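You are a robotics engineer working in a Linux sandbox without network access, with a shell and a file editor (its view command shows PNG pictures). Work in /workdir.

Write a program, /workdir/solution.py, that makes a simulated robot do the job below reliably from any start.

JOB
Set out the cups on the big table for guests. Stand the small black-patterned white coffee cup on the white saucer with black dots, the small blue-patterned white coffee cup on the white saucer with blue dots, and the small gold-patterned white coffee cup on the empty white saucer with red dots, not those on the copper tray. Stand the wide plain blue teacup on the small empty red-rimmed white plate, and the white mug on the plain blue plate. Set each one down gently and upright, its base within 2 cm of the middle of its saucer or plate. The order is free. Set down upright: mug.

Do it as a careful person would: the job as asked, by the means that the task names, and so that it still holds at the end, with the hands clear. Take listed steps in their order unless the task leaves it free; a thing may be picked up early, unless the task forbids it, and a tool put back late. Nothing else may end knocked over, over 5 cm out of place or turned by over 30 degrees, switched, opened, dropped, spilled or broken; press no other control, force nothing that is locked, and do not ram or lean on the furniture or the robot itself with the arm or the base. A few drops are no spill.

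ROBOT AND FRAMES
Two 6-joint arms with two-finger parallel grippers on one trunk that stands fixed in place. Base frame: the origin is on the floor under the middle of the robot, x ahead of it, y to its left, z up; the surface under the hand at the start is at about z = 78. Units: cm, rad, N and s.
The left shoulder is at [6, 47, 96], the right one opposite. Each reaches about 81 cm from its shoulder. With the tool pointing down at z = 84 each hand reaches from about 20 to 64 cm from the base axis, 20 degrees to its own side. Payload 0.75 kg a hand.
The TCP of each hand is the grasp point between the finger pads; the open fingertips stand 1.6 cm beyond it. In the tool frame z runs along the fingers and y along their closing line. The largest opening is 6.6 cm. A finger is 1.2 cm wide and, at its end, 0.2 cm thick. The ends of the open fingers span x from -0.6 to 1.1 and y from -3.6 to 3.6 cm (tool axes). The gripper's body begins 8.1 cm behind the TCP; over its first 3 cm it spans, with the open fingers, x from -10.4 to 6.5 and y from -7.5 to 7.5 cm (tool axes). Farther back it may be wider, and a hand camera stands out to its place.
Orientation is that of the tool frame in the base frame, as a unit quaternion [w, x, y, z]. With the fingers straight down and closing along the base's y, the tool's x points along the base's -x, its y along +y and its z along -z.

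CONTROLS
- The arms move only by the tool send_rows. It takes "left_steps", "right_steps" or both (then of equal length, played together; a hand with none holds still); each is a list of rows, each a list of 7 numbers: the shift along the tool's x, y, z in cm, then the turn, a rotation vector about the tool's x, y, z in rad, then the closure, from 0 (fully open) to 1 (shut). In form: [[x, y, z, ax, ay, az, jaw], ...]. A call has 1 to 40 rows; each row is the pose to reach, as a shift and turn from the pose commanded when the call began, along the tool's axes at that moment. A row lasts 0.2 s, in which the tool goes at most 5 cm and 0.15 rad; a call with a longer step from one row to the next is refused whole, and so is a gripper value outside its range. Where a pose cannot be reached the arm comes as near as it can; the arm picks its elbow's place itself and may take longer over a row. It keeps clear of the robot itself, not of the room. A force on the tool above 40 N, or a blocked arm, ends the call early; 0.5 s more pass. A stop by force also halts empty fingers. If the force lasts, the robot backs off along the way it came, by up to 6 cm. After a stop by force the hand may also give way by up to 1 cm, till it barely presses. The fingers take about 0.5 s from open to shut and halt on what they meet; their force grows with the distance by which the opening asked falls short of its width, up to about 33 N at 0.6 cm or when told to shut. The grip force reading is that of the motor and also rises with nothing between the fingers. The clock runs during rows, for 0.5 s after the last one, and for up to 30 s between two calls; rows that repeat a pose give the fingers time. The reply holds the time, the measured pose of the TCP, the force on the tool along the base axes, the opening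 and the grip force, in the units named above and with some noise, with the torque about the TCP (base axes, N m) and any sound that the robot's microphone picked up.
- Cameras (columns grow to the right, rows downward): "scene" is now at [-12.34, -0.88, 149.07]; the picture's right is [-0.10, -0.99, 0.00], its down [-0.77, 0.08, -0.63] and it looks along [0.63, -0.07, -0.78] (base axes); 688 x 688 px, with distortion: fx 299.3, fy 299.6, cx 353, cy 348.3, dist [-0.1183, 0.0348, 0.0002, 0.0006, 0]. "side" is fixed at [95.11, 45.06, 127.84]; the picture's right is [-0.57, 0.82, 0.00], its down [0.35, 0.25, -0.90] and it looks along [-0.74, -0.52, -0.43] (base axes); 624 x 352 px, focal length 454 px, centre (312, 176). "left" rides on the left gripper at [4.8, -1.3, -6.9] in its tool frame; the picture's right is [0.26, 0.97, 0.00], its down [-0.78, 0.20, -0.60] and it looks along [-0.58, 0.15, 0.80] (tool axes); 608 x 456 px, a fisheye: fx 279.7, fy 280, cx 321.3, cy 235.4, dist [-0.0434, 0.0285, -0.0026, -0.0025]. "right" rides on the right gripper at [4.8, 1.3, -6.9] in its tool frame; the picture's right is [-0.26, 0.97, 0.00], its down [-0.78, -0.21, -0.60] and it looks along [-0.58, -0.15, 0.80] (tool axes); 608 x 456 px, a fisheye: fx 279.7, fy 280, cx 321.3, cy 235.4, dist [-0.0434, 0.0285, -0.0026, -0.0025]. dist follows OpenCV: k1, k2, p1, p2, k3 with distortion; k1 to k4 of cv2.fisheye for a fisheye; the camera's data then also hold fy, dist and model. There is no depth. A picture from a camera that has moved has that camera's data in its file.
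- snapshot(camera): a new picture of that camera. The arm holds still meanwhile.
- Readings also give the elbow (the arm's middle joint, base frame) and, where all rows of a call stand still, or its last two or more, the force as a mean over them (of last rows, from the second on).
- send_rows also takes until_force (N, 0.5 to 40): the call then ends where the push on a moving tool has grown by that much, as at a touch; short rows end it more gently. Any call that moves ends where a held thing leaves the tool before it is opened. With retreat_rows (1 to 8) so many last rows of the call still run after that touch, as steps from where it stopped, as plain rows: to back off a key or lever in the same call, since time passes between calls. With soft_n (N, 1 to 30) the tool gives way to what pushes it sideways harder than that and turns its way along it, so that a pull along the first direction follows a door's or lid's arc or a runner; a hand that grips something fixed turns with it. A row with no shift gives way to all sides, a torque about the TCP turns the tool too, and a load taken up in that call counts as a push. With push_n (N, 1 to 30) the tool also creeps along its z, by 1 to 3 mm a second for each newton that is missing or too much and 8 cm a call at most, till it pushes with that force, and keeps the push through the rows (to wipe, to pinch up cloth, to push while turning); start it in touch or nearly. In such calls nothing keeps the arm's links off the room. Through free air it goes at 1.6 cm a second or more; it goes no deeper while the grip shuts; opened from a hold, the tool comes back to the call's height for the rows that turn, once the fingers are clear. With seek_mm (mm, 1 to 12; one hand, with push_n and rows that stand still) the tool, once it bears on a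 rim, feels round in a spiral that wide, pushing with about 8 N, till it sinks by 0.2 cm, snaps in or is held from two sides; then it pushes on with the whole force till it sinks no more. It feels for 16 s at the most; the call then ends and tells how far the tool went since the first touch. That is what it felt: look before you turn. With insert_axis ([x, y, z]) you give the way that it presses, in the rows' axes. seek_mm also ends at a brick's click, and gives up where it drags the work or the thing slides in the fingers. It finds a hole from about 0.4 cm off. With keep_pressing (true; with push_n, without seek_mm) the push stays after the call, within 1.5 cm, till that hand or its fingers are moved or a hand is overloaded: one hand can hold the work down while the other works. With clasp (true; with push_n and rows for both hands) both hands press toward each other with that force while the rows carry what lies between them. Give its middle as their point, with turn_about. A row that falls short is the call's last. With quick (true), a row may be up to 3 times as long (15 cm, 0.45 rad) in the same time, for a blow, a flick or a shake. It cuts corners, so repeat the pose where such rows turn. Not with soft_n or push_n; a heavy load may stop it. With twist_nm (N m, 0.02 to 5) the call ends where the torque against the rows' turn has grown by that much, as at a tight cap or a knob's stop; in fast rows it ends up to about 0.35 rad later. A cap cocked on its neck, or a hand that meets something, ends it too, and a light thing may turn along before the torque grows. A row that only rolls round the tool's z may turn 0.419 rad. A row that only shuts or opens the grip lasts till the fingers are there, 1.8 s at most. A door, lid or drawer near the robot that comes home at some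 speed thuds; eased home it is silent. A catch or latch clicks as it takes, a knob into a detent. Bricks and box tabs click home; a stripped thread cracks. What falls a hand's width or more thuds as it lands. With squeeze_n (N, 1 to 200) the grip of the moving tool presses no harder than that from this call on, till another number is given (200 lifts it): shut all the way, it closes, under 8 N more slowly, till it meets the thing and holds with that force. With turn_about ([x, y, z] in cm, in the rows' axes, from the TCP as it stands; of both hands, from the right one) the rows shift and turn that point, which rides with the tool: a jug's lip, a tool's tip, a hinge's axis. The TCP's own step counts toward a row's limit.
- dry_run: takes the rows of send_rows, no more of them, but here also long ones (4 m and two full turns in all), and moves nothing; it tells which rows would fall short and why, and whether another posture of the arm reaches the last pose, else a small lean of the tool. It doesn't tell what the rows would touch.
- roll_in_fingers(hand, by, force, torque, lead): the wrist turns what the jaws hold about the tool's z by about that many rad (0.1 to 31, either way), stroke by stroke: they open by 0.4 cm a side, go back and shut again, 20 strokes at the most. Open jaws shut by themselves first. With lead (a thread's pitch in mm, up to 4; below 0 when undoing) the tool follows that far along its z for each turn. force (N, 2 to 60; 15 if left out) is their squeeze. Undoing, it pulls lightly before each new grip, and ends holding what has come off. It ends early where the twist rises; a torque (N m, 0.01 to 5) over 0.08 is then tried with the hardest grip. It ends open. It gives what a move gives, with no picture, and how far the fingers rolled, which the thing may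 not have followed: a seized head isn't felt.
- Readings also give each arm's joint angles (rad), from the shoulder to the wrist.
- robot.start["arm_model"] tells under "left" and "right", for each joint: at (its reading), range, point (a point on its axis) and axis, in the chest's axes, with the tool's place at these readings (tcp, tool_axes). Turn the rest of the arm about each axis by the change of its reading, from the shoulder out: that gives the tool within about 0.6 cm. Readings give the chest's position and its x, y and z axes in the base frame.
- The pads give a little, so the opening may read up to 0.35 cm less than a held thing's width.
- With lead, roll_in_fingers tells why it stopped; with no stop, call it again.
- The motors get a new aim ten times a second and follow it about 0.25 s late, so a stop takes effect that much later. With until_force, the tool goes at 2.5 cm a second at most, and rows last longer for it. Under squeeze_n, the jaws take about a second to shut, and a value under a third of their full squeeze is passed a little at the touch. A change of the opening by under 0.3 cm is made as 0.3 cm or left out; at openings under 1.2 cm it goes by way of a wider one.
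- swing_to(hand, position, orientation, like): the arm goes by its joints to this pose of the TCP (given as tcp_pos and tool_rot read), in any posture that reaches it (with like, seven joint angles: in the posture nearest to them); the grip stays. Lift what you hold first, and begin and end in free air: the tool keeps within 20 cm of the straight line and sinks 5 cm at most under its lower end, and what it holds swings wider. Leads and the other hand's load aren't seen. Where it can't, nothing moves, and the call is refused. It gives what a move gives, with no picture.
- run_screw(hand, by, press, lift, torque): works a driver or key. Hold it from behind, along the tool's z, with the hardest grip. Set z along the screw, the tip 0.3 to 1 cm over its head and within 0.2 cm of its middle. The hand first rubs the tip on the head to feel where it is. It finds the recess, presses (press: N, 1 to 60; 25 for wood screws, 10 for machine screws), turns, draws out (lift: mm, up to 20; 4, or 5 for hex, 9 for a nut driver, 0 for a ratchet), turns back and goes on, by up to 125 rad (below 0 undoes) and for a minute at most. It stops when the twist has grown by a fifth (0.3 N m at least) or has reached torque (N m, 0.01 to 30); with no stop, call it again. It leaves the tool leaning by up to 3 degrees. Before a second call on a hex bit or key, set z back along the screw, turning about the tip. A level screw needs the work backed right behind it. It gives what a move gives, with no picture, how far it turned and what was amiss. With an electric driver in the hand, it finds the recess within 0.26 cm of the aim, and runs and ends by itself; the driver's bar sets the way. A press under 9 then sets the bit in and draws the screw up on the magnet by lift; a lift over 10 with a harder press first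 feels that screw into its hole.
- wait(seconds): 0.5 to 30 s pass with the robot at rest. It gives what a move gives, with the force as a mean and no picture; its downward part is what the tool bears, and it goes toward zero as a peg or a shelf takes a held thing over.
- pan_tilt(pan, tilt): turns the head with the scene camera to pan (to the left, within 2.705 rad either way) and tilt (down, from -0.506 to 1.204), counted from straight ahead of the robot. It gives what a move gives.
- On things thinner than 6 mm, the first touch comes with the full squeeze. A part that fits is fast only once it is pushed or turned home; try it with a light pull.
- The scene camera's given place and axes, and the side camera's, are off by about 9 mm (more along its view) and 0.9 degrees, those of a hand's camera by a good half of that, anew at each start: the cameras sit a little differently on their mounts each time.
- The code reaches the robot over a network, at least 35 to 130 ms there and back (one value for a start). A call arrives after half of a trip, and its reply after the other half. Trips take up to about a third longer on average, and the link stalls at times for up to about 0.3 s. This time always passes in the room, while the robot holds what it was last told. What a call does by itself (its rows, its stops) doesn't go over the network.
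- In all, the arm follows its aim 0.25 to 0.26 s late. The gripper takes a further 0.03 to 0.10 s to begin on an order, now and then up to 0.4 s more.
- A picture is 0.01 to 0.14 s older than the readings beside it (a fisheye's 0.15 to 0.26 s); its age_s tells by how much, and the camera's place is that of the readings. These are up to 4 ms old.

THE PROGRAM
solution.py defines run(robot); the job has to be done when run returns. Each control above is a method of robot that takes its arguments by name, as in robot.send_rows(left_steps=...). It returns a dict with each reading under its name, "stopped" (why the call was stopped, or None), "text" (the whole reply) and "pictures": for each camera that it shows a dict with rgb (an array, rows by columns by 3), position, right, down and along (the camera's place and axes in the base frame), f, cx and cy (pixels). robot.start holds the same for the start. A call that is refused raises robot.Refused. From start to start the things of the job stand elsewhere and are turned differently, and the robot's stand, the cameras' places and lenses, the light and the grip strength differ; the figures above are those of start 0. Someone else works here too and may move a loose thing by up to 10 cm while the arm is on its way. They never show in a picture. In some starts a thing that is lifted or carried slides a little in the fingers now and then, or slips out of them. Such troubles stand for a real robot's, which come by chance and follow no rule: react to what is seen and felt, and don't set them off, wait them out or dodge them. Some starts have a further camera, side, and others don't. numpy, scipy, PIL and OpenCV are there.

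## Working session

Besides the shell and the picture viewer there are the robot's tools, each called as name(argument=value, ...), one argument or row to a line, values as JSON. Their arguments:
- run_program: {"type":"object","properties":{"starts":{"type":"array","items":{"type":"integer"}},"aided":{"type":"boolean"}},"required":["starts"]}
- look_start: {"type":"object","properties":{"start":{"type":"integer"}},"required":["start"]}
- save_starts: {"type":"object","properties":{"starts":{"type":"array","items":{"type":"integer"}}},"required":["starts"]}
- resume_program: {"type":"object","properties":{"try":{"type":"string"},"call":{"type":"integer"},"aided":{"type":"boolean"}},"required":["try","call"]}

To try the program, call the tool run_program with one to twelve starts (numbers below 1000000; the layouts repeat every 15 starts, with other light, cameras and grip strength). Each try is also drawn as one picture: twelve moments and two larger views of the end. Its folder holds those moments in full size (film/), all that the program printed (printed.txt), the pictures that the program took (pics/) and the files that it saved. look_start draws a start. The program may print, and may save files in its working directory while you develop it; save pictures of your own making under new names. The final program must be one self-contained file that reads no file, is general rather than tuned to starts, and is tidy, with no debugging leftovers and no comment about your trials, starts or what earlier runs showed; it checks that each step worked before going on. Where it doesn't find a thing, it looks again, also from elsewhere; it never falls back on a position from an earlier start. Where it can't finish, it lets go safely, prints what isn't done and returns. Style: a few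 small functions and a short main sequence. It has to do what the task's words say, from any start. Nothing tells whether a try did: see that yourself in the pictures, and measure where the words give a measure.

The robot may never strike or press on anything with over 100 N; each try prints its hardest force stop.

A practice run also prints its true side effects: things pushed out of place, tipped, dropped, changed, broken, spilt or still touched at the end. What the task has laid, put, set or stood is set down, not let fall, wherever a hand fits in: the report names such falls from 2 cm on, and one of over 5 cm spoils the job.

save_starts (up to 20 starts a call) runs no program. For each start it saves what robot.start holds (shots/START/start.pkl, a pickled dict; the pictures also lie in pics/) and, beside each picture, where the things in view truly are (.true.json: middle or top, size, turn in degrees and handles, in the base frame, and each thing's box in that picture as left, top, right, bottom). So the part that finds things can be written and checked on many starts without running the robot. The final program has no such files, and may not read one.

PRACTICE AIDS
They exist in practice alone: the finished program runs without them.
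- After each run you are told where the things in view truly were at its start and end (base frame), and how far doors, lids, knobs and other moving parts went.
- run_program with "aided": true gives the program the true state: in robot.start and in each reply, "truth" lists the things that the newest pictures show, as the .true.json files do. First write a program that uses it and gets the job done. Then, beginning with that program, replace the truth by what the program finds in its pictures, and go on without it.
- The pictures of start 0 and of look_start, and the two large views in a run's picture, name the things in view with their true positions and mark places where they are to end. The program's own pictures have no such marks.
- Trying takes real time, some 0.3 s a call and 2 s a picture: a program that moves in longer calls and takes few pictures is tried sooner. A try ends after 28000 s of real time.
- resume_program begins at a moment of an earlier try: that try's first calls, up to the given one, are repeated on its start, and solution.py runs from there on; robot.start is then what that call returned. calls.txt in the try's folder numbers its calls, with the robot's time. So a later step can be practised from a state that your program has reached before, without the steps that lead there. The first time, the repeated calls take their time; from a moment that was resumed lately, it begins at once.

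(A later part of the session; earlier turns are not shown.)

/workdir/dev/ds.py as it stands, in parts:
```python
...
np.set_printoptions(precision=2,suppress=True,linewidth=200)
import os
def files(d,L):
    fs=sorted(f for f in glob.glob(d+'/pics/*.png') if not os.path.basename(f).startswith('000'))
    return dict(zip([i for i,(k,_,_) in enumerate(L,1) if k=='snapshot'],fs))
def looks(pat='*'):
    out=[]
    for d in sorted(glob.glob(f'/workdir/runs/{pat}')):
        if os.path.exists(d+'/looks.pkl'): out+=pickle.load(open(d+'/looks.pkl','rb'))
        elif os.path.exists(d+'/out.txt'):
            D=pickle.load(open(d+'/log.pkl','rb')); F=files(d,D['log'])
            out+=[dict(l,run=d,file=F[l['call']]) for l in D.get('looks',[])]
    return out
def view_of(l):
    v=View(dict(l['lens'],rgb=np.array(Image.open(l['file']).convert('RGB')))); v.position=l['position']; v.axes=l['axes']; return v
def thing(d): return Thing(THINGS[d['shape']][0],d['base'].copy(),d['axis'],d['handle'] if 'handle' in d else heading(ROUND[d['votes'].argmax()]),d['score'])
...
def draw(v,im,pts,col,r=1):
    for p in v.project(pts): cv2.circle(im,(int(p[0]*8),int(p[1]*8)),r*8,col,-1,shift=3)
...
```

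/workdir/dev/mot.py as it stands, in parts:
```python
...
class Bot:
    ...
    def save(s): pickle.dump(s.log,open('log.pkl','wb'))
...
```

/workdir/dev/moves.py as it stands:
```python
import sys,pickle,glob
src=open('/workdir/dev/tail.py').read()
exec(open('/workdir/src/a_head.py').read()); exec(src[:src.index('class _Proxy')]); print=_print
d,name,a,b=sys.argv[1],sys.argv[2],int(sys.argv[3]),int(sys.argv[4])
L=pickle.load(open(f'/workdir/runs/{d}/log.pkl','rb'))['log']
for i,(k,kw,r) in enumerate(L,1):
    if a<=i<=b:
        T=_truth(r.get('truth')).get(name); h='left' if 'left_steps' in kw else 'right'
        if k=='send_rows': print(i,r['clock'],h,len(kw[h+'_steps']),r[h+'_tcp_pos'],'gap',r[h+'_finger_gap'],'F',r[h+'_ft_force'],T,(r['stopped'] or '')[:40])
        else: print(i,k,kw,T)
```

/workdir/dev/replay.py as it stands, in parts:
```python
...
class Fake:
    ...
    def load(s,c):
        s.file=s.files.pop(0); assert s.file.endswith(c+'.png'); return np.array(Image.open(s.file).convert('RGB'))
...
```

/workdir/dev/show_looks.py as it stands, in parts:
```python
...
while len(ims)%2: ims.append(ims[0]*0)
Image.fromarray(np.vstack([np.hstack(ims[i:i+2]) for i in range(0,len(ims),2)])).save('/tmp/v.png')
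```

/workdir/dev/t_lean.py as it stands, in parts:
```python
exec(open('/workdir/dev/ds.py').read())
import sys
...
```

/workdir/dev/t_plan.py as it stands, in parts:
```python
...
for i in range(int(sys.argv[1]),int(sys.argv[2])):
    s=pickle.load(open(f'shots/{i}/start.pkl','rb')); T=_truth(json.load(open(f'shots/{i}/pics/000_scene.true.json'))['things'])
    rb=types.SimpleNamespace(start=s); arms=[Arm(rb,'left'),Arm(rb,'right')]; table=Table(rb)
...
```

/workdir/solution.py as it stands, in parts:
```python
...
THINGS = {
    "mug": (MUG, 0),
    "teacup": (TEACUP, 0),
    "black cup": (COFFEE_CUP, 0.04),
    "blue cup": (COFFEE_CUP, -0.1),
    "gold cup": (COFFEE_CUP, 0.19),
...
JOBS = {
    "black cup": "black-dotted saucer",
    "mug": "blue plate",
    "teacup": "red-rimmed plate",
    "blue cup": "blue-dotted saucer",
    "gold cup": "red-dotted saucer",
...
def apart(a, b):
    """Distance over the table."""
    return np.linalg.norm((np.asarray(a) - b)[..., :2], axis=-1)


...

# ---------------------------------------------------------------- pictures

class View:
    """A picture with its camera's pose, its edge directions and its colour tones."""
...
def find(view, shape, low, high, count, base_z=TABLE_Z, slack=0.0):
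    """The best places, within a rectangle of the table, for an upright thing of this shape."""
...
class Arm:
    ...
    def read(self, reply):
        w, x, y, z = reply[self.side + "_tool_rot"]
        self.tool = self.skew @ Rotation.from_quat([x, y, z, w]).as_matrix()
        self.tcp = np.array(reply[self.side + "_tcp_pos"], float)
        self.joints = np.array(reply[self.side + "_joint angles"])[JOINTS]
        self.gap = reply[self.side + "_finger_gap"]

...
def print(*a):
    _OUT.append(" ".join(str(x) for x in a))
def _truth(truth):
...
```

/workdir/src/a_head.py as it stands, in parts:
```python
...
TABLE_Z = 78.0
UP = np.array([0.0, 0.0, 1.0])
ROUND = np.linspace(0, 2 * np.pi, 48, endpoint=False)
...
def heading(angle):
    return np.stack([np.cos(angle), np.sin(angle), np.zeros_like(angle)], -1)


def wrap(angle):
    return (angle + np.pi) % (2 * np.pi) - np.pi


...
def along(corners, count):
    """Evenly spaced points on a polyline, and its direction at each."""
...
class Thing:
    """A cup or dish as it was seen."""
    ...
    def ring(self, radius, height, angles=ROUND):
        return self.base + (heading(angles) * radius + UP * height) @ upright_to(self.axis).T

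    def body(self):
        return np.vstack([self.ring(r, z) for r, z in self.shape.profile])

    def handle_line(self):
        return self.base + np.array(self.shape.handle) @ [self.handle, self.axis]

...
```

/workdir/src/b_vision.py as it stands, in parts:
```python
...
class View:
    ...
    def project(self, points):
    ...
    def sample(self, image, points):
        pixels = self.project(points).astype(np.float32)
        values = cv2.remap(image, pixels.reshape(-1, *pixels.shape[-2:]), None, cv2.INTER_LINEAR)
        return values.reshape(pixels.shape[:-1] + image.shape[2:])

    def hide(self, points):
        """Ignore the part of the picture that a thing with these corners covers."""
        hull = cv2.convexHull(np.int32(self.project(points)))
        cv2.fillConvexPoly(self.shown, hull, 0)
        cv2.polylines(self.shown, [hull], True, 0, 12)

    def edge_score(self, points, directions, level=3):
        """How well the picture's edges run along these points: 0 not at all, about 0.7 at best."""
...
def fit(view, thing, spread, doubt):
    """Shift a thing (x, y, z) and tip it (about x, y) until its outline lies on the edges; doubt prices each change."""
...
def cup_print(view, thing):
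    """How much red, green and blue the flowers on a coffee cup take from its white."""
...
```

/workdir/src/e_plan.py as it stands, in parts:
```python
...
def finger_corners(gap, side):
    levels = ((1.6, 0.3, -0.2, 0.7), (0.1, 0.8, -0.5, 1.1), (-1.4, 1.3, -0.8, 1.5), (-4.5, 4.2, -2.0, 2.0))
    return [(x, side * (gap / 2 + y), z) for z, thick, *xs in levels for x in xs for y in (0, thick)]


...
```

```bash
cd /workdir && python3 dev/moves.py 010_start14 "mug" 37 46 | cut -c1-220; cat > dev/t_touch.py <<'E'
import sys,pickle,glob
exec(open('/workdir/solution.py').read()); print=_print
for d in sorted(glob.glob('/workdir/runs/%s*'%sys.argv[1])):
    D=pickle.load(open(d+'/log.pkl','rb')); L=D['log']; jaw={}
    for i,(k,kw,r) in enumerate(L):
        if k!='send_rows': continue
        s='left' if 'left_steps' in kw else 'right'; j=kw[s+'_steps'][-1][6]
        if jaw.get(s)==1 and j<1:
            T=_truth(r['truth']); n=min((n for n in JOBS if n in T),key=lambda n:apart(T[n][0],r[s+'_tcp_pos']))
            out=[]
            for q in range(i-6,i):
                if L[q][0]=='send_rows' and s+'_steps' in L[q][1]:
                    Tq=_truth(L[q][2]['truth']).get(n)
                    out.append('%.1f/%.0f[%.1f]'%(L[q][2][s+'_tcp_pos'][2]-L[i-1][2][s+'_tcp_pos'][2],L[q][2][s+'_ft_force'][2],Tq[0][2]-T[n][0][2] if Tq else 99))
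            print(d[-7:],n[:5],' '.join(out))
        jaw[s]=j
E
python3 dev/t_touch.py 010
```

```text
37 81.7 left 18 [24.73, 30.61, 92.04] gap 3.33 F [-8.3, 7.2, -0.1] (array([27.6 , 29.3 , 78.05]), -90.0, 0) 
38 snapshot {'camera': 'left'} (array([27.6 , 29.3 , 78.05]), -90.0, 0)
39 87.0 left 22 [27.78, 26.07, 91.0] gap 3.33 F [-4.3, 5.0, 1.9] (array([27.6 , 29.3 , 78.05]), -90.0, 0) 
40 88.4 left 3 [27.81, 26.3, 89.05] gap 3.33 F [1.2, -1.2, 6.4] (array([27.6 , 29.3 , 78.05]), -90.0, 0) 
41 snapshot {'camera': 'left'} (array([27.6 , 29.3 , 78.05]), -90.0, 0)
42 90.2 left 5 [27.9, 26.32, 86.99] gap 3.33 F [1.9, -4.2, 10.1] (array([27.6 , 29.2 , 78.05]), -90.0, 1) 
43 91.8 left 5 [28.3, 25.25, 86.46] gap 3.46 F [-2.5, -8.0, 28.4] (array([27.9 , 28.5 , 78.15]), -90.0, 12) 
44 93.2 left 4 [28.27, 25.25, 86.43] gap 3.46 F [-2.7, -6.8, 26.7] (array([27.9 , 28.5 , 78.15]), -90.0, 12) 
45 95.0 left 6 [28.1, 26.22, 89.43] gap 3.33 F [-0.2, -1.4, -9.3] (array([27.6 , 29.4 , 78.05]), -90.0, 0) 
46 97.4 left 9 [22.89, 41.94, 100.16] gap 3.33 F [2.5, -1.9, -8.0] (array([27.6 , 29.4 , 78.05]), -90.0, 0) 
_start1 black 1.3/5[1.4] 1.0/5[1.1] 0.6/4[0.7] 0.0/2[0.1] 0.0/8[0.1]
_start1 mug 2.6/-2[3.3] 0.4/4[1.0] -0.2/-8[0.5] 0.1/-12[0.8] 0.0/3[0.7]
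_start1 teacu 1.8/-2[1.7] 1.0/0[1.0] 0.6/5[0.6] 0.1/1[0.1] 0.0/8[0.0]
_start1 blue  4.4/0[4.6] 1.0/7[1.2] 0.6/5[0.7] 0.1/4[0.3] 0.0/8[0.2]
_start1 gold  1.2/5[1.1] 0.7/5[0.7] 0.3/5[0.3] 0.0/6[0.0] 0.0/10[0.0]
_start1 gold  3.3/0[3.5] 1.0/0[1.1] 0.8/3[0.8] 0.0/2[0.1] 0.0/7[0.0]
start10 black 1.2/5[1.3] 0.8/4[0.9] 0.4/5[0.5] 0.1/5[0.2] 0.0/9[0.1]
start10 mug 3.7/-4[3.8] 0.9/5[1.0] 0.5/5[0.6] 0.1/5[0.2] 0.0/13[0.0]
start10 teacu 3.5/-2[3.5] 3.5/-2[3.5] 0.3/6[0.4] 0.0/9[0.2] 0.0/15[0.2]
start10 blue  3.0/-6[4.5] 0.7/6[2.1] -0.1/1[1.3] 0.1/-6[1.5] 0.0/6[1.4]
start10 gold  1.4/3[1.4] 0.9/4[0.9] 0.5/5[0.4] 0.2/5[0.2] 0.0/5[0.0] 0.0/9[0.0]
start11 black 4.0/-1[4.0] 1.0/0[1.1] 0.7/4[0.8] 0.1/3[0.2] 0.0/9[0.1]
start11 mug 1.2/5[1.2] 0.8/5[0.8] 0.3/5[0.3] 0.1/6[0.0] 0.0/10[0.0]
start11 teacu 2.9/0[2.6] 0.8/1[0.7] 0.4/4[0.3] 0.1/1[0.1] 0.0/11[0.1]
start11 blue  3.5/-2[3.6] 0.9/0[1.0] 0.4/5[0.5] 0.0/0[0.1] 0.0/8[0.1]
start11 gold  1.2/3[1.4] 1.0/5[1.1] 0.4/5[0.5] 0.0/6[0.2] 0.0/8[0.2]
start12 black 1.6/1[1.7] 1.2/3[1.3] 0.5/3[0.5] 0.1/4[0.1] 0.0/6[0.1]
start12 mug 3.6/-3[3.7] 1.0/4[1.0] 0.6/5[0.6] 0.0/4[0.1] 0.0/14[0.1]
start12 teacu 3.5/-1[3.5] 3.5/-2[3.6] 0.5/2[0.5] 0.0/6[0.1] 0.0/8[0.1]
start12 blue  4.2/-0[4.1] 1.0/2[1.0] 0.3/4[0.3] 0.1/6[0.0] 0.0/8[0.0]
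start12 gold  1.3/6[1.3] 0.8/5[0.8] 0.4/4[0.4] -0.0/8[0.0] 0.0/8[0.1]
start13 black 1.4/6[1.5] 1.0/6[1.1] 0.5/5[0.6] 0.2/4[0.2] 0.0/10[0.1] 0.0/12[0.1]
start13 mug 1.1/1[1.0] 0.7/5[0.6] 0.3/4[0.3] 0.1/8[0.0] 0.0/12[0.0]
start13 teacu 3.5/-1[3.5] 0.8/4[0.7] 0.4/3[0.4] 0.1/8[0.1] 0.0/14[0.1]
start13 blue  1.6/2[1.6] 1.1/4[1.2] 0.7/3[0.8] 0.2/5[0.3] 0.0/6[0.1] 0.0/9[0.1]
start13 gold  -3.5/6[0.0] -3.5/7[0.0] -0.4/-8[1.1] 0.1/-10[1.5] 0.0/2[1.5]
start13 gold  1.6/5[1.7] 1.1/6[1.2] 0.8/5[0.8] 0.4/6[0.5] 0.0/8[0.1] 0.0/13[0.1]
start14 black 0.9/5[0.9] 0.5/5[0.5] 0.2/5[0.2] 0.0/6[0.0] 0.0/9[0.0]
start14 mug 1.0/5[0.9] 0.6/4[0.5] 0.2/4[0.1] 0.0/8[0.0] 0.0/15[0.0]
start14 teacu 3.3/-2[3.2] 0.8/4[0.9] 0.4/4[0.4] 0.1/4[0.1] 0.0/10[0.1]
start14 blue  1.3/3[1.3] 1.0/6[1.1] 0.5/2[0.5] -0.0/3[0.1] 0.0/6[0.0]
start14 gold  1.8/3[1.9] 1.3/3[1.4] 0.9/5[0.9] 0.5/4[0.5] 0.0/6[0.1] 0.0/9[0.1]
_start4 black 1.8/2[1.9] 1.3/4[1.5] 0.9/5[1.1] 0.4/6[0.5] 0.0/8[0.1] 0.0/9[0.2]
_start4 mug 1.1/3[1.1] 0.7/4[0.7] 0.4/5[0.4] 0.1/6[0.1] 0.0/9[0.0]
_start4 mug 1.5/3[1.5] 1.3/4[1.3] 1.0/5[1.0] 0.6/4[0.5] 0.1/4[0.1] 0.0/5[0.0]
_start4 mug 1.5/4[1.5] 1.1/4[1.0] 0.5/0[0.4] 0.3/5[0.2] 0.1/6[0.1] 0.0/11[0.0]
_start4 mug 1.4/-1[1.4] 1.1/4[1.0] 0.7/5[0.6] 0.2/5[0.2] 0.1/7[0.1] 0.0/14[0.0]
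_start4 mug 1.5/4[1.5] 1.2/4[1.1] 0.8/5[0.7] 0.3/5[0.3] 0.1/8[0.1] 0.0/12[0.0]
_start4 teacu 3.4/-2[3.4] 0.6/1[0.6] 0.2/2[0.2] 0.0/8[0.1] 0.0/16[0.1]
_start4 mug 1.3/4[1.3] 0.9/5[1.0] 0.5/5[0.5] 0.1/4[0.1] 0.0/10[0.1]
_start4 blue  1.3/6[1.3] 0.9/5[0.8] 0.5/6[0.4] 0.0/6[0.1] 0.0/15[0.1]
_start4 blue  1.0/4[1.0] 0.7/4[0.7] 0.4/4[0.3] 0.0/6[0.0] 0.0/11[0.0]
_start4 gold  1.8/3[1.9] 1.3/6[1.6] 0.9/5[1.1] 0.5/5[0.8] 0.0/6[0.3] 0.0/13[0.3]
_start4 gold  3.7/-1[3.6] 0.9/6[0.9] 0.4/6[0.4] 0.1/5[0.1] 0.0/6[0.0]
_start9 teacu 3.1/-2[3.0] 0.8/5[0.8] 0.5/5[0.5] 0.1/5[0.1] 0.0/10[0.1]
_start9 blue  1.4/2[1.4] 1.0/3[1.0] 0.7/5[0.7] 0.2/5[0.2] 0.0/3[0.1] 0.0/8[0.1]
_start9 gold  0.9/5[0.9] 0.5/5[0.5] 0.2/5[0.2] 0.0/11[0.0] 0.0/13[0.1]
_start9 gold  3.2/5[3.4] 0.8/3[0.8] 0.4/3[0.4] 0.1/7[0.1] 0.0/8[0.1]
```

```bash
cd /workdir && cat > dev/scenes.py <<'E'
"""list of scene pictures with truth: saved starts and logged surveys"""
import pickle,glob,os,json,sys
from PIL import Image
exec(open('/workdir/solution.py').read()); print=_print
def scene_list(pat='0*',shots=True):
    out=[]
    if shots:
        for d in sorted(glob.glob('/workdir/shots/*'),key=lambda d:int(d.split('/')[-1])):
            s=pickle.load(open(d+'/start.pkl','rb'))['pictures']['scene']
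            out.append(dict(tag='shot'+d.split('/')[-1],run=d,file=d+'/pics/000_scene.png',lens={k:v for k,v in s.items() if k!='rgb'},T=_truth(json.load(open(d+'/pics/000_scene.true.json'))['things'])))
    for d in sorted(glob.glob('/workdir/runs/'+pat)):
        if not os.path.exists(d+'/out.txt'): continue
        L=pickle.load(open(d+'/log.pkl','rb'))['log']
        fs=sorted(f for f in glob.glob(d+'/pics/*.png') if not os.path.basename(f).startswith('000'))
        F=dict(zip([i for i,(k,_,_) in enumerate(L,1) if k=='snapshot'],fs)); last=None
        for i,(k,kw,r) in enumerate(L,1):
            if k=='snapshot' and kw['camera']=='scene' and r.get('truth'):
                T=_truth(r['truth']); key=str({n:np.round(v[0]) for n,v in sorted(T.items())})
                if key==last: continue
                last=key
                out.append(dict(tag=d.split('/')[-1].replace('_start','s')+'#%d'%i,run=d,file=F[i],lens=r['pictures']['scene'],T=T))
    return out
def sview(s): return View(dict(s['lens'],rgb=np.array(Image.open(s['file']).convert('RGB'))))
E
cat > dev/t_bias.py <<'E'
exec(open('/workdir/dev/scenes.py').read())
S=scene_list(shots=False); print(len(S))
from collections import defaultdict
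R=defaultdict(dict)
for s in S:
    v=sview(s); T=s['T']
    for c,d in JOBS.items():
        if c in T and d in T and T[c][2]<3:
            on=apart(T[c][0],T[d][0])<2
            if not on and apart(T[c][0],T[d][0])<11: continue
            if on in R[s['run'],c]: continue
            e=[]
            for n in (c,d):
                b=T[n][0].copy(); b[2]=78+(THINGS[d][0].well if on and n==c else 0)
                t=find(v,THINGS[n][0],b-2.5,b+3,2,b[2])[0]; e.append(np.r_[(t.base-T[n][0])[:2],t.score])
            R[s['run'],c][on]=np.array(e)
for c in JOBS:
    Q=np.array([[r[False],r[True]] for (run,n),r in R.items() if n==c and len(r)==2])
    print(c,len(Q),'dish shift when covered',(Q[:,1,1]-Q[:,0,1])[:,:2].mean(0),(Q[:,1,1]-Q[:,0,1])[:,:2].std(0),'| cup on dish - bare dish',(Q[:,1,0]-Q[:,0,1])[:,:2].mean(0),(Q[:,1,0]-Q[:,0,1])[:,:2].std(0),'| both now',(Q[:,1,0]-Q[:,1,1])[:,:2].mean(0),(Q[:,1,0]-Q[:,1,1])[:,:2].std(0),'| abs',Q[:,0,0,:2].mean(0),Q[:,0,1,:2].mean(0))
E
OMP_NUM_THREADS=1 OPENBLAS_NUM_THREADS=1 python3 dev/t_bias.py
```

```text
117
black cup 14 dish shift when covered [-0.12 -0.03] [0.06 0.06] | cup on dish - bare dish [ 0.26 -0.05] [0.13 0.31] | both now [ 0.37 -0.02] [0.15 0.32] | abs [ 0.09 -0.15] [-0.16  0.01]
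mug 15 dish shift when covered [-0.11 -0.03] [0.21 0.05] | cup on dish - bare dish [0.34 0.32] [0.13 0.14] | both now [0.45 0.34] [0.2  0.15] | abs [0.11 0.01] [-0.21 -0.31]
teacup 17 dish shift when covered [-0.11  0.18] [0.17 0.21] | cup on dish - bare dish [ 0.41 -0.18] [0.11 0.17] | both now [ 0.53 -0.36] [0.18 0.18] | abs [ 0.01 -0.24] [-0.25 -0.12]
blue cup 17 dish shift when covered [-0.1  0. ] [0.09 0.06] | cup on dish - bare dish [ 0.55 -0.21] [0.2  0.17] | both now [ 0.64 -0.21] [0.21 0.19] | abs [0.19 0.04] [-0.28  0.18]
gold cup 17 dish shift when covered [-0.13 -0.05] [0.09 0.04] | cup on dish - bare dish [ 0.36 -0.11] [0.19 0.28] | both now [ 0.49 -0.07] [0.19 0.28] | abs [ 0.07 -0.16] [-0.25  0.1 ]
```

```bash
cd /workdir && cat > dev/t_cand.py <<'E'
exec(open('/workdir/dev/scenes.py').read())
S=scene_list()[int(sys.argv[1])::2]
rows=[]
for s in S:
    v=sview(s); T=s['T']
    # camera error from the blue plate and the teacup
    for shape in {sh for sh,_ in THINGS.values()}:
        xs, ys = np.arange(17,60,0.5), np.arange(-52,58,0.5)
        grid = np.stack(np.meshgrid(xs, ys, [TABLE_Z], indexing="ij"), -1)[:, :, 0]
        rim = heading(ROUND) * (shape.radius - shape.wall / 2) + UP * shape.height
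        sc = v.edge_score(grid[:, :, None] + rim, heading(ROUND + np.pi / 2), 0).astype(np.float32)
        peaks = sc >= cv2.dilate(sc, np.ones((7, 7)))
        order=np.argsort(-sc[peaks])[:20]
        for rank,(p,c) in enumerate(zip(grid[peaks][order],sc[peaks][order])):
            t=fit(v,Thing(shape,p),(0.4,0.4,0,0,0),np.zeros(5))
            rows.append(dict(tag=s['tag'],shape=[n for n in THINGS if THINGS[n][0]==shape][0],rank=rank,coarse=c,base=t.base,score=t.score))
pickle.dump(rows,open(f'/tmp/cand{sys.argv[1]}.pkl','wb'))
E
export OMP_NUM_THREADS=1 OPENBLAS_NUM_THREADS=1; time (python3 dev/t_cand.py 0 & python3 dev/t_cand.py 1; wait)
```

```text
real	8m54.011s
user	15m54.804s
sys	0m41.140s
```

```bash
cd /workdir && cat > dev/t_cand_rep.py <<'E'
exec(open('/workdir/dev/scenes.py').read())
from collections import defaultdict
S={s['tag']:s for s in scene_list()}
rows=sum((pickle.load(open(f'/tmp/cand{k}.pkl','rb')) for k in(0,1)),[])
by=defaultdict(list)
for r in rows: by[r['tag'],r['shape']].append(r)
res=defaultdict(list)
for tag,s in S.items():
    if tag.startswith('shot'): continue
    for n,(c,yaw,tilt) in s['T'].items():
        if tilt>20: continue
        sh=[m for m in THINGS if THINGS[m][0]==THINGS[n][0]][0]
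        Q=[r for r in by[tag,sh] if apart(r['base'],c)<3.3]
        if not Q: res[n].append((99,0,tag)); continue
        r=max(Q,key=lambda r:r['score']); res[n].append((r['rank'],r['score'],tag))
for n,R in res.items():
    print(n,len(R),'ranks',np.bincount([min(r[0],20) for r in R]),'score',np.percentile([r[1] for r in R],[0,2,10,50,100]))
    print('     ',[(r[0],round(float(r[1]),2),r[2]) for r in sorted(R,key=lambda r:r[1])[:3]],[(r[0],r[2]) for r in sorted(R,key=lambda r:-r[0])[:3]])
E
python3 dev/t_cand_rep.py
```

```text
black cup 117 ranks [ 9 18 51 35  4] score [0.42 0.43 0.45 0.53 0.68]
      [(3, 0.42, '009s1#37'), (2, 0.42, '009s1#178'), (2, 0.42, '009s4#193')] [(4, '009s2#37'), (4, '009s2#58'), (4, '009s2#80')]
black-dotted saucer 117 ranks [ 7 25 21 30 27  2  5] score [0.47 0.53 0.53 0.59 0.77]
      [(6, 0.47, '009s4#150'), (6, 0.52, '010s14#95'), (6, 0.52, '010s14#73')] [(6, '009s4#150'), (6, '010s14#36'), (6, '010s14#73')]
blue cup 117 ranks [36 58 20  3] score [0.49 0.49 0.52 0.61 0.7 ]
      [(2, 0.49, '008s0#129'), (2, 0.49, '010s11#110'), (2, 0.49, '010s11#135')] [(3, '010s9#157'), (3, '010s9#184'), (3, '010s9#213')]
blue-dotted saucer 117 ranks [47 33 23 11  2  1] score [0.53 0.55 0.58 0.7  0.77]
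      [(2, 0.53, '010s13#112'), (1, 0.54, '010s13#156'), (2, 0.54, '010s14#120')] [(5, '010s12#105'), (4, '009s4#193'), (4, '010s13#4')]
gold cup 117 ranks [67 33 13  3  1] score [0.45 0.51 0.55 0.64 0.69]
      [(2, 0.45, '008s0#154'), (2, 0.49, '010s4#327'), (4, 0.51, '009s2#131')] [(4, '009s2#131'), (3, '009s7#128'), (3, '010s11#135')]
red-dotted saucer 117 ranks [13 39 30 25  4  3  3] score [0.44 0.53 0.57 0.7  0.78]
      [(6, 0.44, '010s14#146'), (5, 0.52, '009s4#216'), (5, 0.53, '010s4#327')] [(6, '010s11#135'), (6, '010s13#156'), (6, '010s14#146')]
teacup 117 ranks [114   3] score [0.63 0.63 0.65 0.69 0.75]
      [(0, 0.63, '008s0#154'), (0, 0.63, '008s0#104'), (0, 0.63, '010s14#95')] [(1, '010s12#79'), (1, '010s12#105'), (1, '010s12#130')]
red-rimmed plate 117 ranks [68 30 15  4] score [0.34 0.4  0.42 0.48 0.67]
      [(3, 0.34, '009s1#152'), (1, 0.4, '010s13#112'), (1, 0.4, '010s14#120')] [(3, '009s1#152'), (3, '009s3#77'), (3, '009s3#100')]
mug 111 ranks [65 20 17  8  1] score [0.48 0.49 0.5  0.56 0.66]
      [(1, 0.48, '008s0#154'), (3, 0.49, '008s0#77'), (3, 0.49, '008s0#56')] [(4, '009s4#106'), (3, '008s0#56'), (3, '008s0#77')]
blue plate 117 ranks [117] score [0.48 0.48 0.49 0.63 0.83]
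      [(0, 0.48, '010s4#228'), (0, 0.48, '010s4#265'), (0, 0.48, '010s4#305')] [(0, '008s0#4'), (0, '008s0#34'), (0, '008s0#56')]
```

```bash
cd /workdir && cat > dev/t_handle.py <<'E'
exec(open('/workdir/dev/scenes.py').read()); 
src=open('/workdir/dev/ds.py').read(); exec(src[src.index('import os'):])
def contrast(view, cup):
    line = along(cup.shape.handle, 20)[0]
    left, middle, right = (
        view.sample(view.tone, np.array([cup.ring(r, z, ROUND + step) for r, z in line])) for step in (-0.3, 0, 0.3))
    return np.clip((np.minimum(left, right) - middle) / -cup.shape.tone, -0.3, 0.6).mean(0)
rows=[]
def add(kind,tg,v,t,n,yaw):
    c=contrast(v,t); e=np.degrees(np.abs(wrap(ROUND-np.radians(yaw)))); to=v.position-t.base
    rows.append((kind,tg,n,e[c.argmax()],c.max(),c[e<15].max(),c[e>30].max(),np.degrees(abs(wrap(np.radians(yaw)-np.arctan2(to[1],to[0]))))))
for l in looks():
    if l.get('track') and l['track'][1] and THINGS[l['track'][1]['shape']][0].is_cup and l['name'] in l['truth']:
        t=thing(l['track'][1]); tr=l['truth'][l['name']]
        if apart(t.base,tr[0])<3 and tr[2]<10: add('hand',tag(l),view_of(l),t,l['name'],tr[1])
for s in scene_list():
    v=sview(s)
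    for n in JOBS:
        if n in s['T'] and s['T'][n][2]<10:
            b=s['T'][n][0]
            t=find(v,THINGS[n][0],b-2.5,b+3,2,b[2])[0]
            if t.score>0.42: add('scene' if b[2]<78.3 else 'scene-on',s['tag'],v,t,n,s['T'][n][1])
pickle.dump(rows,open('/tmp/handle.pkl','wb'))
for kind in('hand','scene','scene-on'):
    R=[r for r in rows if r[0]==kind]; B=[r for r in R if r[3]>25]
    print(kind,len(R),'bad',len(B),'true contrast',np.percentile([r[5] for r in R],[0,5,25,50]),'false',np.percentile([r[6] for r in R],[50,75,95,100]))
    for r in B[:14]: print('   ',r[1:3],'err %.0f max %.2f true %.2f  from camera %.0f'%(r[3],r[4],r[5],r[7]))
E
export OMP_NUM_THREADS=1 OPENBLAS_NUM_THREADS=1; time python3 dev/t_handle.py
```

```text
hand 157 bad 37 true contrast [-0.07 -0.02  0.11  0.23] false [0.07 0.13 0.23 0.37]
    ('008s0#36', 'mug') err 105 max 0.16 true -0.00  from camera 168
    ('009s1#39', 'mug') err 67 max 0.16 true -0.02  from camera 150
    ('009s2#39', 'mug') err 98 max 0.22 true 0.01  from camera 165
    ('009s4#14', 'black cup') err 98 max 0.24 true 0.23  from camera 98
    ('009s4#38', 'mug') err 60 max 0.20 true 0.13  from camera 139
    ('009s4#74', 'mug') err 102 max 0.27 true 0.16  from camera 82
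    ('009s5#37', 'mug') err 30 max 0.09 true -0.02  from camera 131
    ('009s6#66', 'mug') err 97 max 0.05 true 0.01  from camera 145
    ('010s1#17', 'black cup') err 62 max 0.04 true -0.00  from camera 85
    ('010s1#38', 'mug') err 67 max 0.17 true -0.02  from camera 149
    ('010s10#52', 'mug') err 97 max 0.03 true -0.04  from camera 151
    ('010s10#55', 'mug') err 83 max 0.25 true -0.01  from camera 154
    ('010s11#43', 'mug') err 95 max 0.11 true -0.07  from camera 165
    ('010s11#46', 'mug') err 87 max 0.20 true -0.01  from camera 165
scene 591 bad 19 true contrast [-0.09  0.12  0.19  0.25] false [0.05 0.08 0.14 0.22]
    ('shot4', 'mug') err 75 max 0.09 true -0.03  from camera 52
    ('shot23', 'black cup') err 88 max 0.05 true 0.04  from camera 95
    ('shot31', 'blue cup') err 67 max 0.09 true 0.08  from camera 63
    ('shot34', 'mug') err 67 max 0.08 true 0.02  from camera 52
    ('009s1#4', 'gold cup') err 44 max 0.16 true 0.14  from camera 45
    ('009s1#37', 'blue cup') err 67 max 0.14 true 0.10  from camera 66
    ('009s1#37', 'gold cup') err 44 max 0.17 true 0.14  from camera 45
    ('009s1#52', 'gold cup') err 44 max 0.16 true 0.15  from camera 45
    ('009s1#106', 'gold cup') err 44 max 0.22 true 0.18  from camera 45
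    ('009s1#152', 'gold cup') err 45 max 0.20 true 0.17  from camera 42
    ('009s4#4', 'mug') err 75 max 0.08 true -0.03  from camera 50
    ('009s4#36', 'mug') err 75 max 0.06 true -0.03  from camera 50
    ('010s1#59', 'blue cup') err 67 max 0.12 true 0.10  from camera 66
    ('010s1#111', 'blue cup') err 67 max 0.12 true 0.11  from camera 66
scene-on 281 bad 113 true contrast [-0.24 -0.14 -0.02  0.07] false [0.04 0.08 0.18 0.24]
    ('008s0#56', 'mug') err 31 max 0.17 true -0.01  from camera 89
    ('008s0#77', 'mug') err 31 max 0.17 true -0.02  from camera 89
    ('008s0#104', 'mug') err 31 max 0.19 true -0.01  from camera 89
    ('008s0#129', 'mug') err 31 max 0.20 true -0.03  from camera 89
    ('008s0#129', 'blue cup') err 82 max 0.02 true 0.01  from camera 73
    ('008s0#154', 'mug') err 31 max 0.18 true -0.01  from camera 89
    ('008s0#154', 'blue cup') err 128 max 0.01 true 0.01  from camera 73
    ('009s1#136', 'blue cup') err 59 max 0.09 true -0.07  from camera 45
    ('009s1#152', 'blue cup') err 31 max 0.08 true -0.09  from camera 45
    ('009s1#178', 'blue cup') err 31 max 0.09 true -0.06  from camera 45
    ('009s1#211', 'blue cup') err 59 max 0.10 true -0.06  from camera 45
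    ('009s2#37', 'black cup') err 122 max 0.03 true -0.02  from camera 107
    ('009s2#58', 'black cup') err 178 max 0.02 true -0.03  from camera 107
    ('009s2#58', 'mug') err 31 max 0.16 true -0.08  from camera 88
real	1m34.469s
user	1m26.211s
sys	0m2.427s
```

```bash
cd /workdir && cat > dev/v_handle.py <<'E'
exec(open('/workdir/dev/ds.py').read())
import sys
ims=[]
for want in ('mug','teacup','black cup'):
    L=[l for l in looks() if l.get('track') and l['track'][1] and l['track'][1]['shape']==want and l['name'] in l['truth'] and l['truth'][l['name']][2]<3]
    def ang(l):
        to=l['position']-l['track'][1]['base']; return np.degrees(abs(wrap(np.radians(l['truth'][l['name']][1])-np.arctan2(to[1],to[0]))))
    L.sort(key=ang)
    for l in [L[int(f*(len(L)-1))] for f in (0.02,0.15,0.3,0.45,0.6,0.8,0.9,0.98)]:
        v=view_of(l); t=thing(l['track'][1]); t.handle=heading(np.radians(l['truth'][l['name']][1]))
        im=np.array(Image.open(l['file']).convert('RGB')); draw(v,im,along(t.handle_line(),20)[0],(255,0,255),1)
        c=v.project((t.base+UP*t.shape.height*0.7+t.handle*1.5)[None])[0]
        im=cv2.resize(cv2.getRectSubPix(im,(240,240),(float(c[0]),float(c[1]))),(300,300)); cv2.putText(im,'%.0f'%ang(l),(5,20),0,0.6,(255,255,0),2); ims.append(im)
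Image.fromarray(np.vstack([np.hstack(ims[i:i+4]) for i in range(0,len(ims),4)])).save('/tmp/v.png')
E
python3 dev/v_handle.py
```

```text
(no output)
```

View /tmp/v.png

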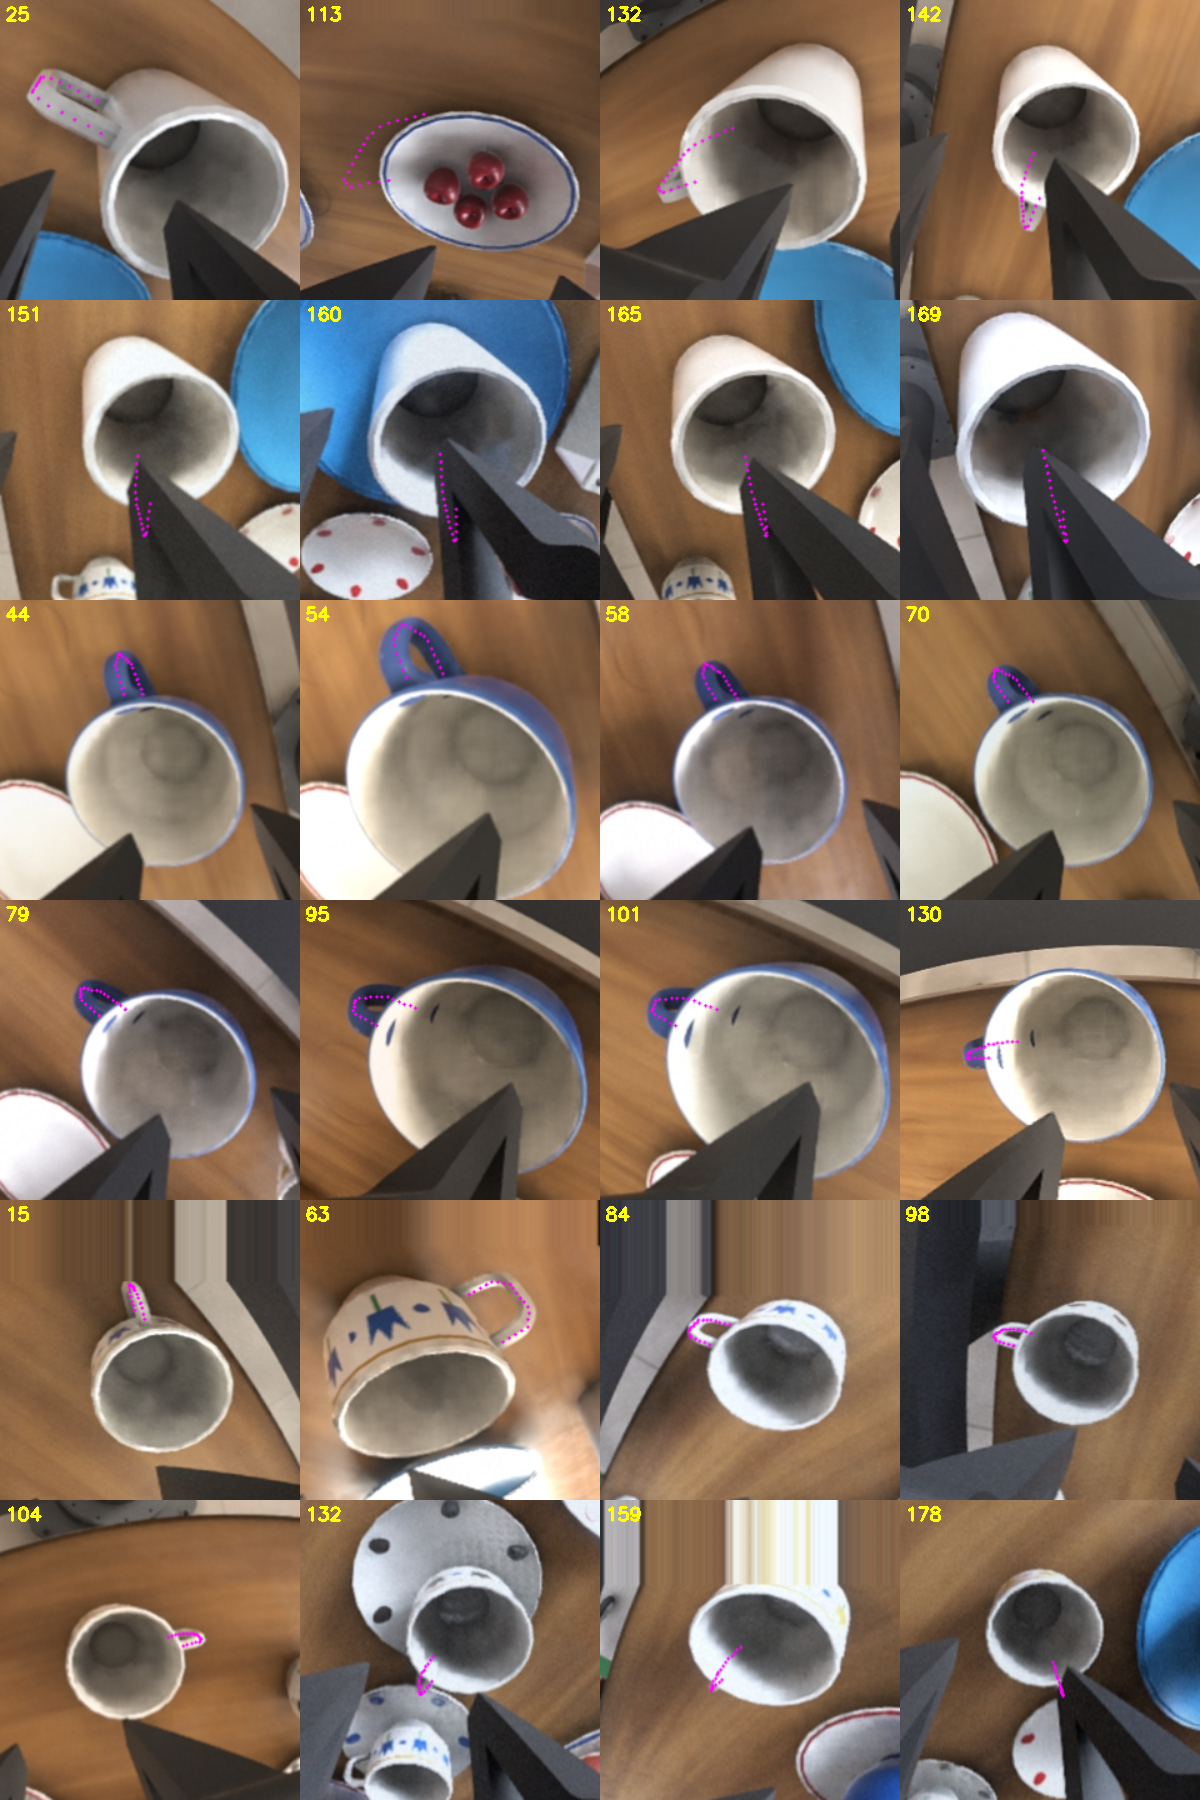

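```bash
cd /workdir && cat > dev/t_handle.py <<'E'
exec(open('/workdir/dev/scenes.py').read()); 
src=open('/workdir/dev/ds.py').read(); exec(src[src.index('import os'):])
rows=[]
def add(kind,tg,v,t,n,yaw):
    line,dirs = along(t.shape.handle, 20)
    P={st:np.array([t.ring(r, z, ROUND + st) for r, z in line]) for st in (-0.3,0,0.3)}
    d=dict(kind=kind,tag=tg,name=n,yaw=yaw,tone=[v.sample(v.tone,P[s]) for s in P],light=[v.sample(v.light,P[s]) for s in P],shown=v.sample(v.shown,P[0]),want=t.shape.tone)
    D=dirs[:,None,:1]*heading(ROUND)+dirs[:,None,1:]*UP
    v.hide(t.body()); d['outside']=v.sample(v.shown,P[0])
    d['edge']=[v.edge_score(P[0].transpose(1,0,2),D.transpose(1,0,2),lv) for lv in (0,1)]
    to=v.position-t.base; d['from']=np.degrees(abs(wrap(np.radians(yaw)-np.arctan2(to[1],to[0]))))
    rows.append(d)
for l in looks():
    if l.get('track') and l['track'][1] and THINGS[l['track'][1]['shape']][0].is_cup and l['name'] in l['truth']:
        t=thing(l['track'][1]); tr=l['truth'][l['name']]
        if apart(t.base,tr[0])<3 and tr[2]<10:
            v=view_of(l)
            for side in (-1, 1): v.hide(l['tcp'] + np.array(finger_corners(l['gap'], side)) @ l['tool'].T)
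            add('hand' if tr[0][2]<78.3 else 'hand-on',tag(l),v,t,l['name'],tr[1])
for s in scene_list():
    v=sview(s)
    for n in JOBS:
        if n in s['T'] and s['T'][n][2]<10:
            b=s['T'][n][0]; v.shown[:]=1
            t=find(v,THINGS[n][0],b-2.5,b+3,2,b[2])[0]
            if t.score>0.42: add('scene' if b[2]<78.3 else 'scene-on',s['tag'],v,t,n,s['T'][n][1])
pickle.dump(rows,open('/tmp/handle.pkl','wb'))
E
cat > dev/t_handle2.py <<'E'
import pickle,numpy as np
np.set_printoptions(precision=2,suppress=True,linewidth=200)
rows=pickle.load(open('/tmp/handle.pkl','rb'))
ROUND=np.linspace(0,2*np.pi,48,endpoint=False); wrap=lambda a:(a+np.pi)%(2*np.pi)-np.pi
def old(d):
    l,m,r=d['tone']; return np.clip((np.minimum(l,r)-m)/-d['want'],-0.3,0.6).mean(0)
def mk(a,b,c,lo=-0.3):
    def f(d):
        l,m,r=[np.clip(x/d['want'],0,1) for x in d['tone']]
        lit=d['light'][1]>(0.55 if d['want']>-1 else 0.1)
        return (d['shown']*(np.clip(m*lit-np.maximum(l,r),lo,1)+c*np.clip(m*lit-(l+r)/2,lo,1)-a*np.clip(1-2*m,0,1))).mean(0)+b*d['edge'][0]
    return f
def ev(name,f,verbose=False):
    out=name
    for kind in('hand','hand-on','scene','scene-on'):
        R=[d for d in rows if d['kind']==kind]; bad=[];marg=[]
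        for d in R:
            s=f(d); e=np.degrees(np.abs(wrap(ROUND-np.radians(d['yaw'])))); m=s[e<20].max()-s[e>30].max(); marg.append(m)
            if e[s.argmax()]>25: bad.append((d['tag'],d['name'],int(e[s.argmax()]),round(float(m),2),int(d['from'])))
        out+=' | %s %d/%d worst %.2f med %.2f'%(kind,len(bad),len(R),min(marg),np.median(marg))
        if verbose and kind in('hand','scene'): print(kind,bad)
    print(out)
if __name__=='__main__':
    ev('old',old)
    for a in (0,0.5,1):
        for b in (0,0.3):
            for c,lo in ((0,-0.3),(0,0),(0.5,0)): ev(str((a,b,c,lo)),mk(a,b,c,lo))
E
export OMP_NUM_THREADS=1 OPENBLAS_NUM_THREADS=1; python3 dev/t_handle.py; python3 dev/t_handle2.py
```

```text
old | hand 27/145 worst -0.27 med 0.14 | hand-on 10/12 worst -0.22 med -0.09 | scene 19/591 worst -0.22 med 0.19 | scene-on 113/281 worst -0.24 med 0.04
(0, 0, 0, -0.3) | hand 25/145 worst -0.15 med 0.29 | hand-on 10/12 worst -0.09 med -0.02 | scene 5/591 worst -0.02 med 0.23 | scene-on 140/281 worst -0.12 med 0.00
(0, 0, 0, 0) | hand 27/145 worst -0.18 med 0.31 | hand-on 10/12 worst -0.10 med -0.06 | scene 1/591 worst -0.01 med 0.24 | scene-on 141/281 worst -0.11 med 0.00
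(0, 0, 0.5, 0) | hand 21/145 worst -0.25 med 0.53 | hand-on 11/12 worst -0.19 med -0.16 | scene 0/591 worst 0.05 med 0.41 | scene-on 136/281 worst -0.19 med 0.00
(0, 0.3, 0, -0.3) | hand 18/145 worst -0.13 med 0.35 | hand-on 7/12 worst -0.03 med -0.00 | scene 4/591 worst -0.02 med 0.26 | scene-on 59/281 worst -0.09 med 0.09
(0, 0.3, 0, 0) | hand 18/145 worst -0.17 med 0.36 | hand-on 10/12 worst -0.06 med -0.02 | scene 1/591 worst -0.01 med 0.26 | scene-on 63/281 worst -0.11 med 0.09
(0, 0.3, 0.5, 0) | hand 17/145 worst -0.24 med 0.57 | hand-on 10/12 worst -0.16 med -0.11 | scene 0/591 worst 0.05 med 0.43 | scene-on 70/281 worst -0.19 med 0.05
(0.5, 0, 0, -0.3) | hand 13/145 worst -0.04 med 0.34 | hand-on 9/12 worst -0.08 med -0.01 | scene 2/591 worst -0.02 med 0.41 | scene-on 126/281 worst -0.12 med 0.00
(0.5, 0, 0, 0) | hand 16/145 worst -0.05 med 0.35 | hand-on 10/12 worst -0.10 med -0.06 | scene 0/591 worst 0.04 med 0.42 | scene-on 136/281 worst -0.10 med 0.00
(0.5, 0, 0.5, 0) | hand 20/145 worst -0.16 med 0.59 | hand-on 11/12 worst -0.18 med -0.15 | scene 0/591 worst 0.05 med 0.58 | scene-on 138/281 worst -0.17 med -0.00
(0.5, 0.3, 0, -0.3) | hand 10/145 worst -0.01 med 0.38 | hand-on 7/12 worst -0.02 med -0.00 | scene 1/591 worst -0.02 med 0.44 | scene-on 43/281 worst -0.09 med 0.08
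(0.5, 0.3, 0, 0) | hand 13/145 worst -0.04 med 0.40 | hand-on 9/12 worst -0.06 med -0.01 | scene 0/591 worst 0.04 med 0.44 | scene-on 52/281 worst -0.09 med 0.09
(0.5, 0.3, 0.5, 0) | hand 15/145 worst -0.15 med 0.65 | hand-on 10/12 worst -0.16 med -0.10 | scene 0/591 worst 0.05 med 0.61 | scene-on 70/281 worst -0.17 med 0.07
(1, 0, 0, -0.3) | hand 12/145 worst -0.04 med 0.37 | hand-on 8/12 worst -0.08 med -0.00 | scene 2/591 worst -0.02 med 0.58 | scene-on 129/281 worst -0.12 med 0.00
(1, 0, 0, 0) | hand 15/145 worst -0.04 med 0.37 | hand-on 9/12 worst -0.09 med -0.05 | scene 0/591 worst 0.04 med 0.57 | scene-on 138/281 worst -0.09 med 0.00
(1, 0, 0.5, 0) | hand 18/145 worst -0.16 med 0.63 | hand-on 10/12 worst -0.18 med -0.13 | scene 0/591 worst 0.05 med 0.76 | scene-on 138/281 worst -0.16 med -0.00
(1, 0.3, 0, -0.3) | hand 9/145 worst -0.01 med 0.43 | hand-on 7/12 worst -0.02 med -0.00 | scene 1/591 worst -0.02 med 0.60 | scene-on 45/281 worst -0.09 med 0.08
(1, 0.3, 0, 0) | hand 12/145 worst -0.02 med 0.43 | hand-on 8/12 worst -0.06 med -0.00 | scene 0/591 worst 0.04 med 0.58 | scene-on 53/281 worst -0.09 med 0.08
(1, 0.3, 0.5, 0) | hand 15/145 worst -0.15 med 0.66 | hand-on 10/12 worst -0.16 med -0.09 | scene 0/591 worst 0.05 med 0.76 | scene-on 70/281 worst -0.16 med 0.05
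```

```bash
cd /workdir && cat > dev/t_hue.py <<'E'
exec(open('/workdir/dev/scenes.py').read())
rows=[]
for s in scene_list():
    v=sview(s); d=dict(tag=s['tag'])
    for n in ('black cup','blue cup','gold cup'):
        if n in s['T'] and s['T'][n][2]<10:
            b=s['T'][n][0]
            t=find(v,THINGS[n][0],b-2.5,b+3,2,b[2])[0]
            if t.score>0.42:
                to=v.position-t.base; ang=np.arctan2(to[1],to[0])+np.linspace(-1.2,1.2,61)
                zs=np.arange(1.6,5.3,0.1)
                d[n]=dict(on=b[2]>78.3,ink=cup_print(v,t),wall=v.sample(v.rgb,np.array([t.ring(2.8,z,ang) for z in zs])))
    rows.append(d)
pickle.dump(rows,open('/tmp/hue.pkl','wb'))
E
cat > dev/t_hue2.py <<'E'
import pickle,numpy as np
np.set_printoptions(precision=2,suppress=True,linewidth=200)
rows=pickle.load(open('/tmp/hue.pkl','rb')); N=('blue cup','black cup','gold cup')
hue=lambda ink:(ink[2]-ink[0])/(np.abs(ink).sum()+0.05)
def ev(name,f):
    R=[d for d in rows if all(n in d and not d[n]['on'] for n in N)]
    H=np.array([[f(d[n]) for n in N] for d in R]); m=np.diff(H,axis=1)
    print(name,len(R),'mean',H.mean(0),'sd',H.std(0),'min',H.min(0),'max',H.max(0),'margins',np.sort(m[:,0])[:4],np.sort(m[:,1])[:4],'z',m.mean(0)/m.std(0),R[m[:,0].argmin()]['tag'])
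if __name__=='__main__':
    ev('now',lambda e:hue(e['ink']))
    from PIL import Image
    R=[d for d in rows if all(n in d and not d[n]['on'] for n in N)]
    R.sort(key=lambda d:hue(d['black cup']['ink'])-hue(d['blue cup']['ink']))
    im=np.vstack([np.hstack([d[n]['wall'][::-1] for n in N]) for d in R[:6]+R[40:42]]).clip(0,255).astype(np.uint8)
    Image.fromarray(im).resize((im.shape[1]*5,im.shape[0]*4),Image.NEAREST).save('/tmp/v.png')
E
export OMP_NUM_THREADS=1 OPENBLAS_NUM_THREADS=1; python3 dev/t_hue.py; python3 dev/t_hue2.py
```

```text
now 79 mean [-0.09  0.05  0.2 ] sd [0.03 0.02 0.04] min [-0.16 -0.    0.11] max [-0.01  0.1   0.3 ] margins [0.04 0.04 0.07 0.07] [0.06 0.08 0.08 0.08] z [3.85 4.1 ] 009s6#4
```

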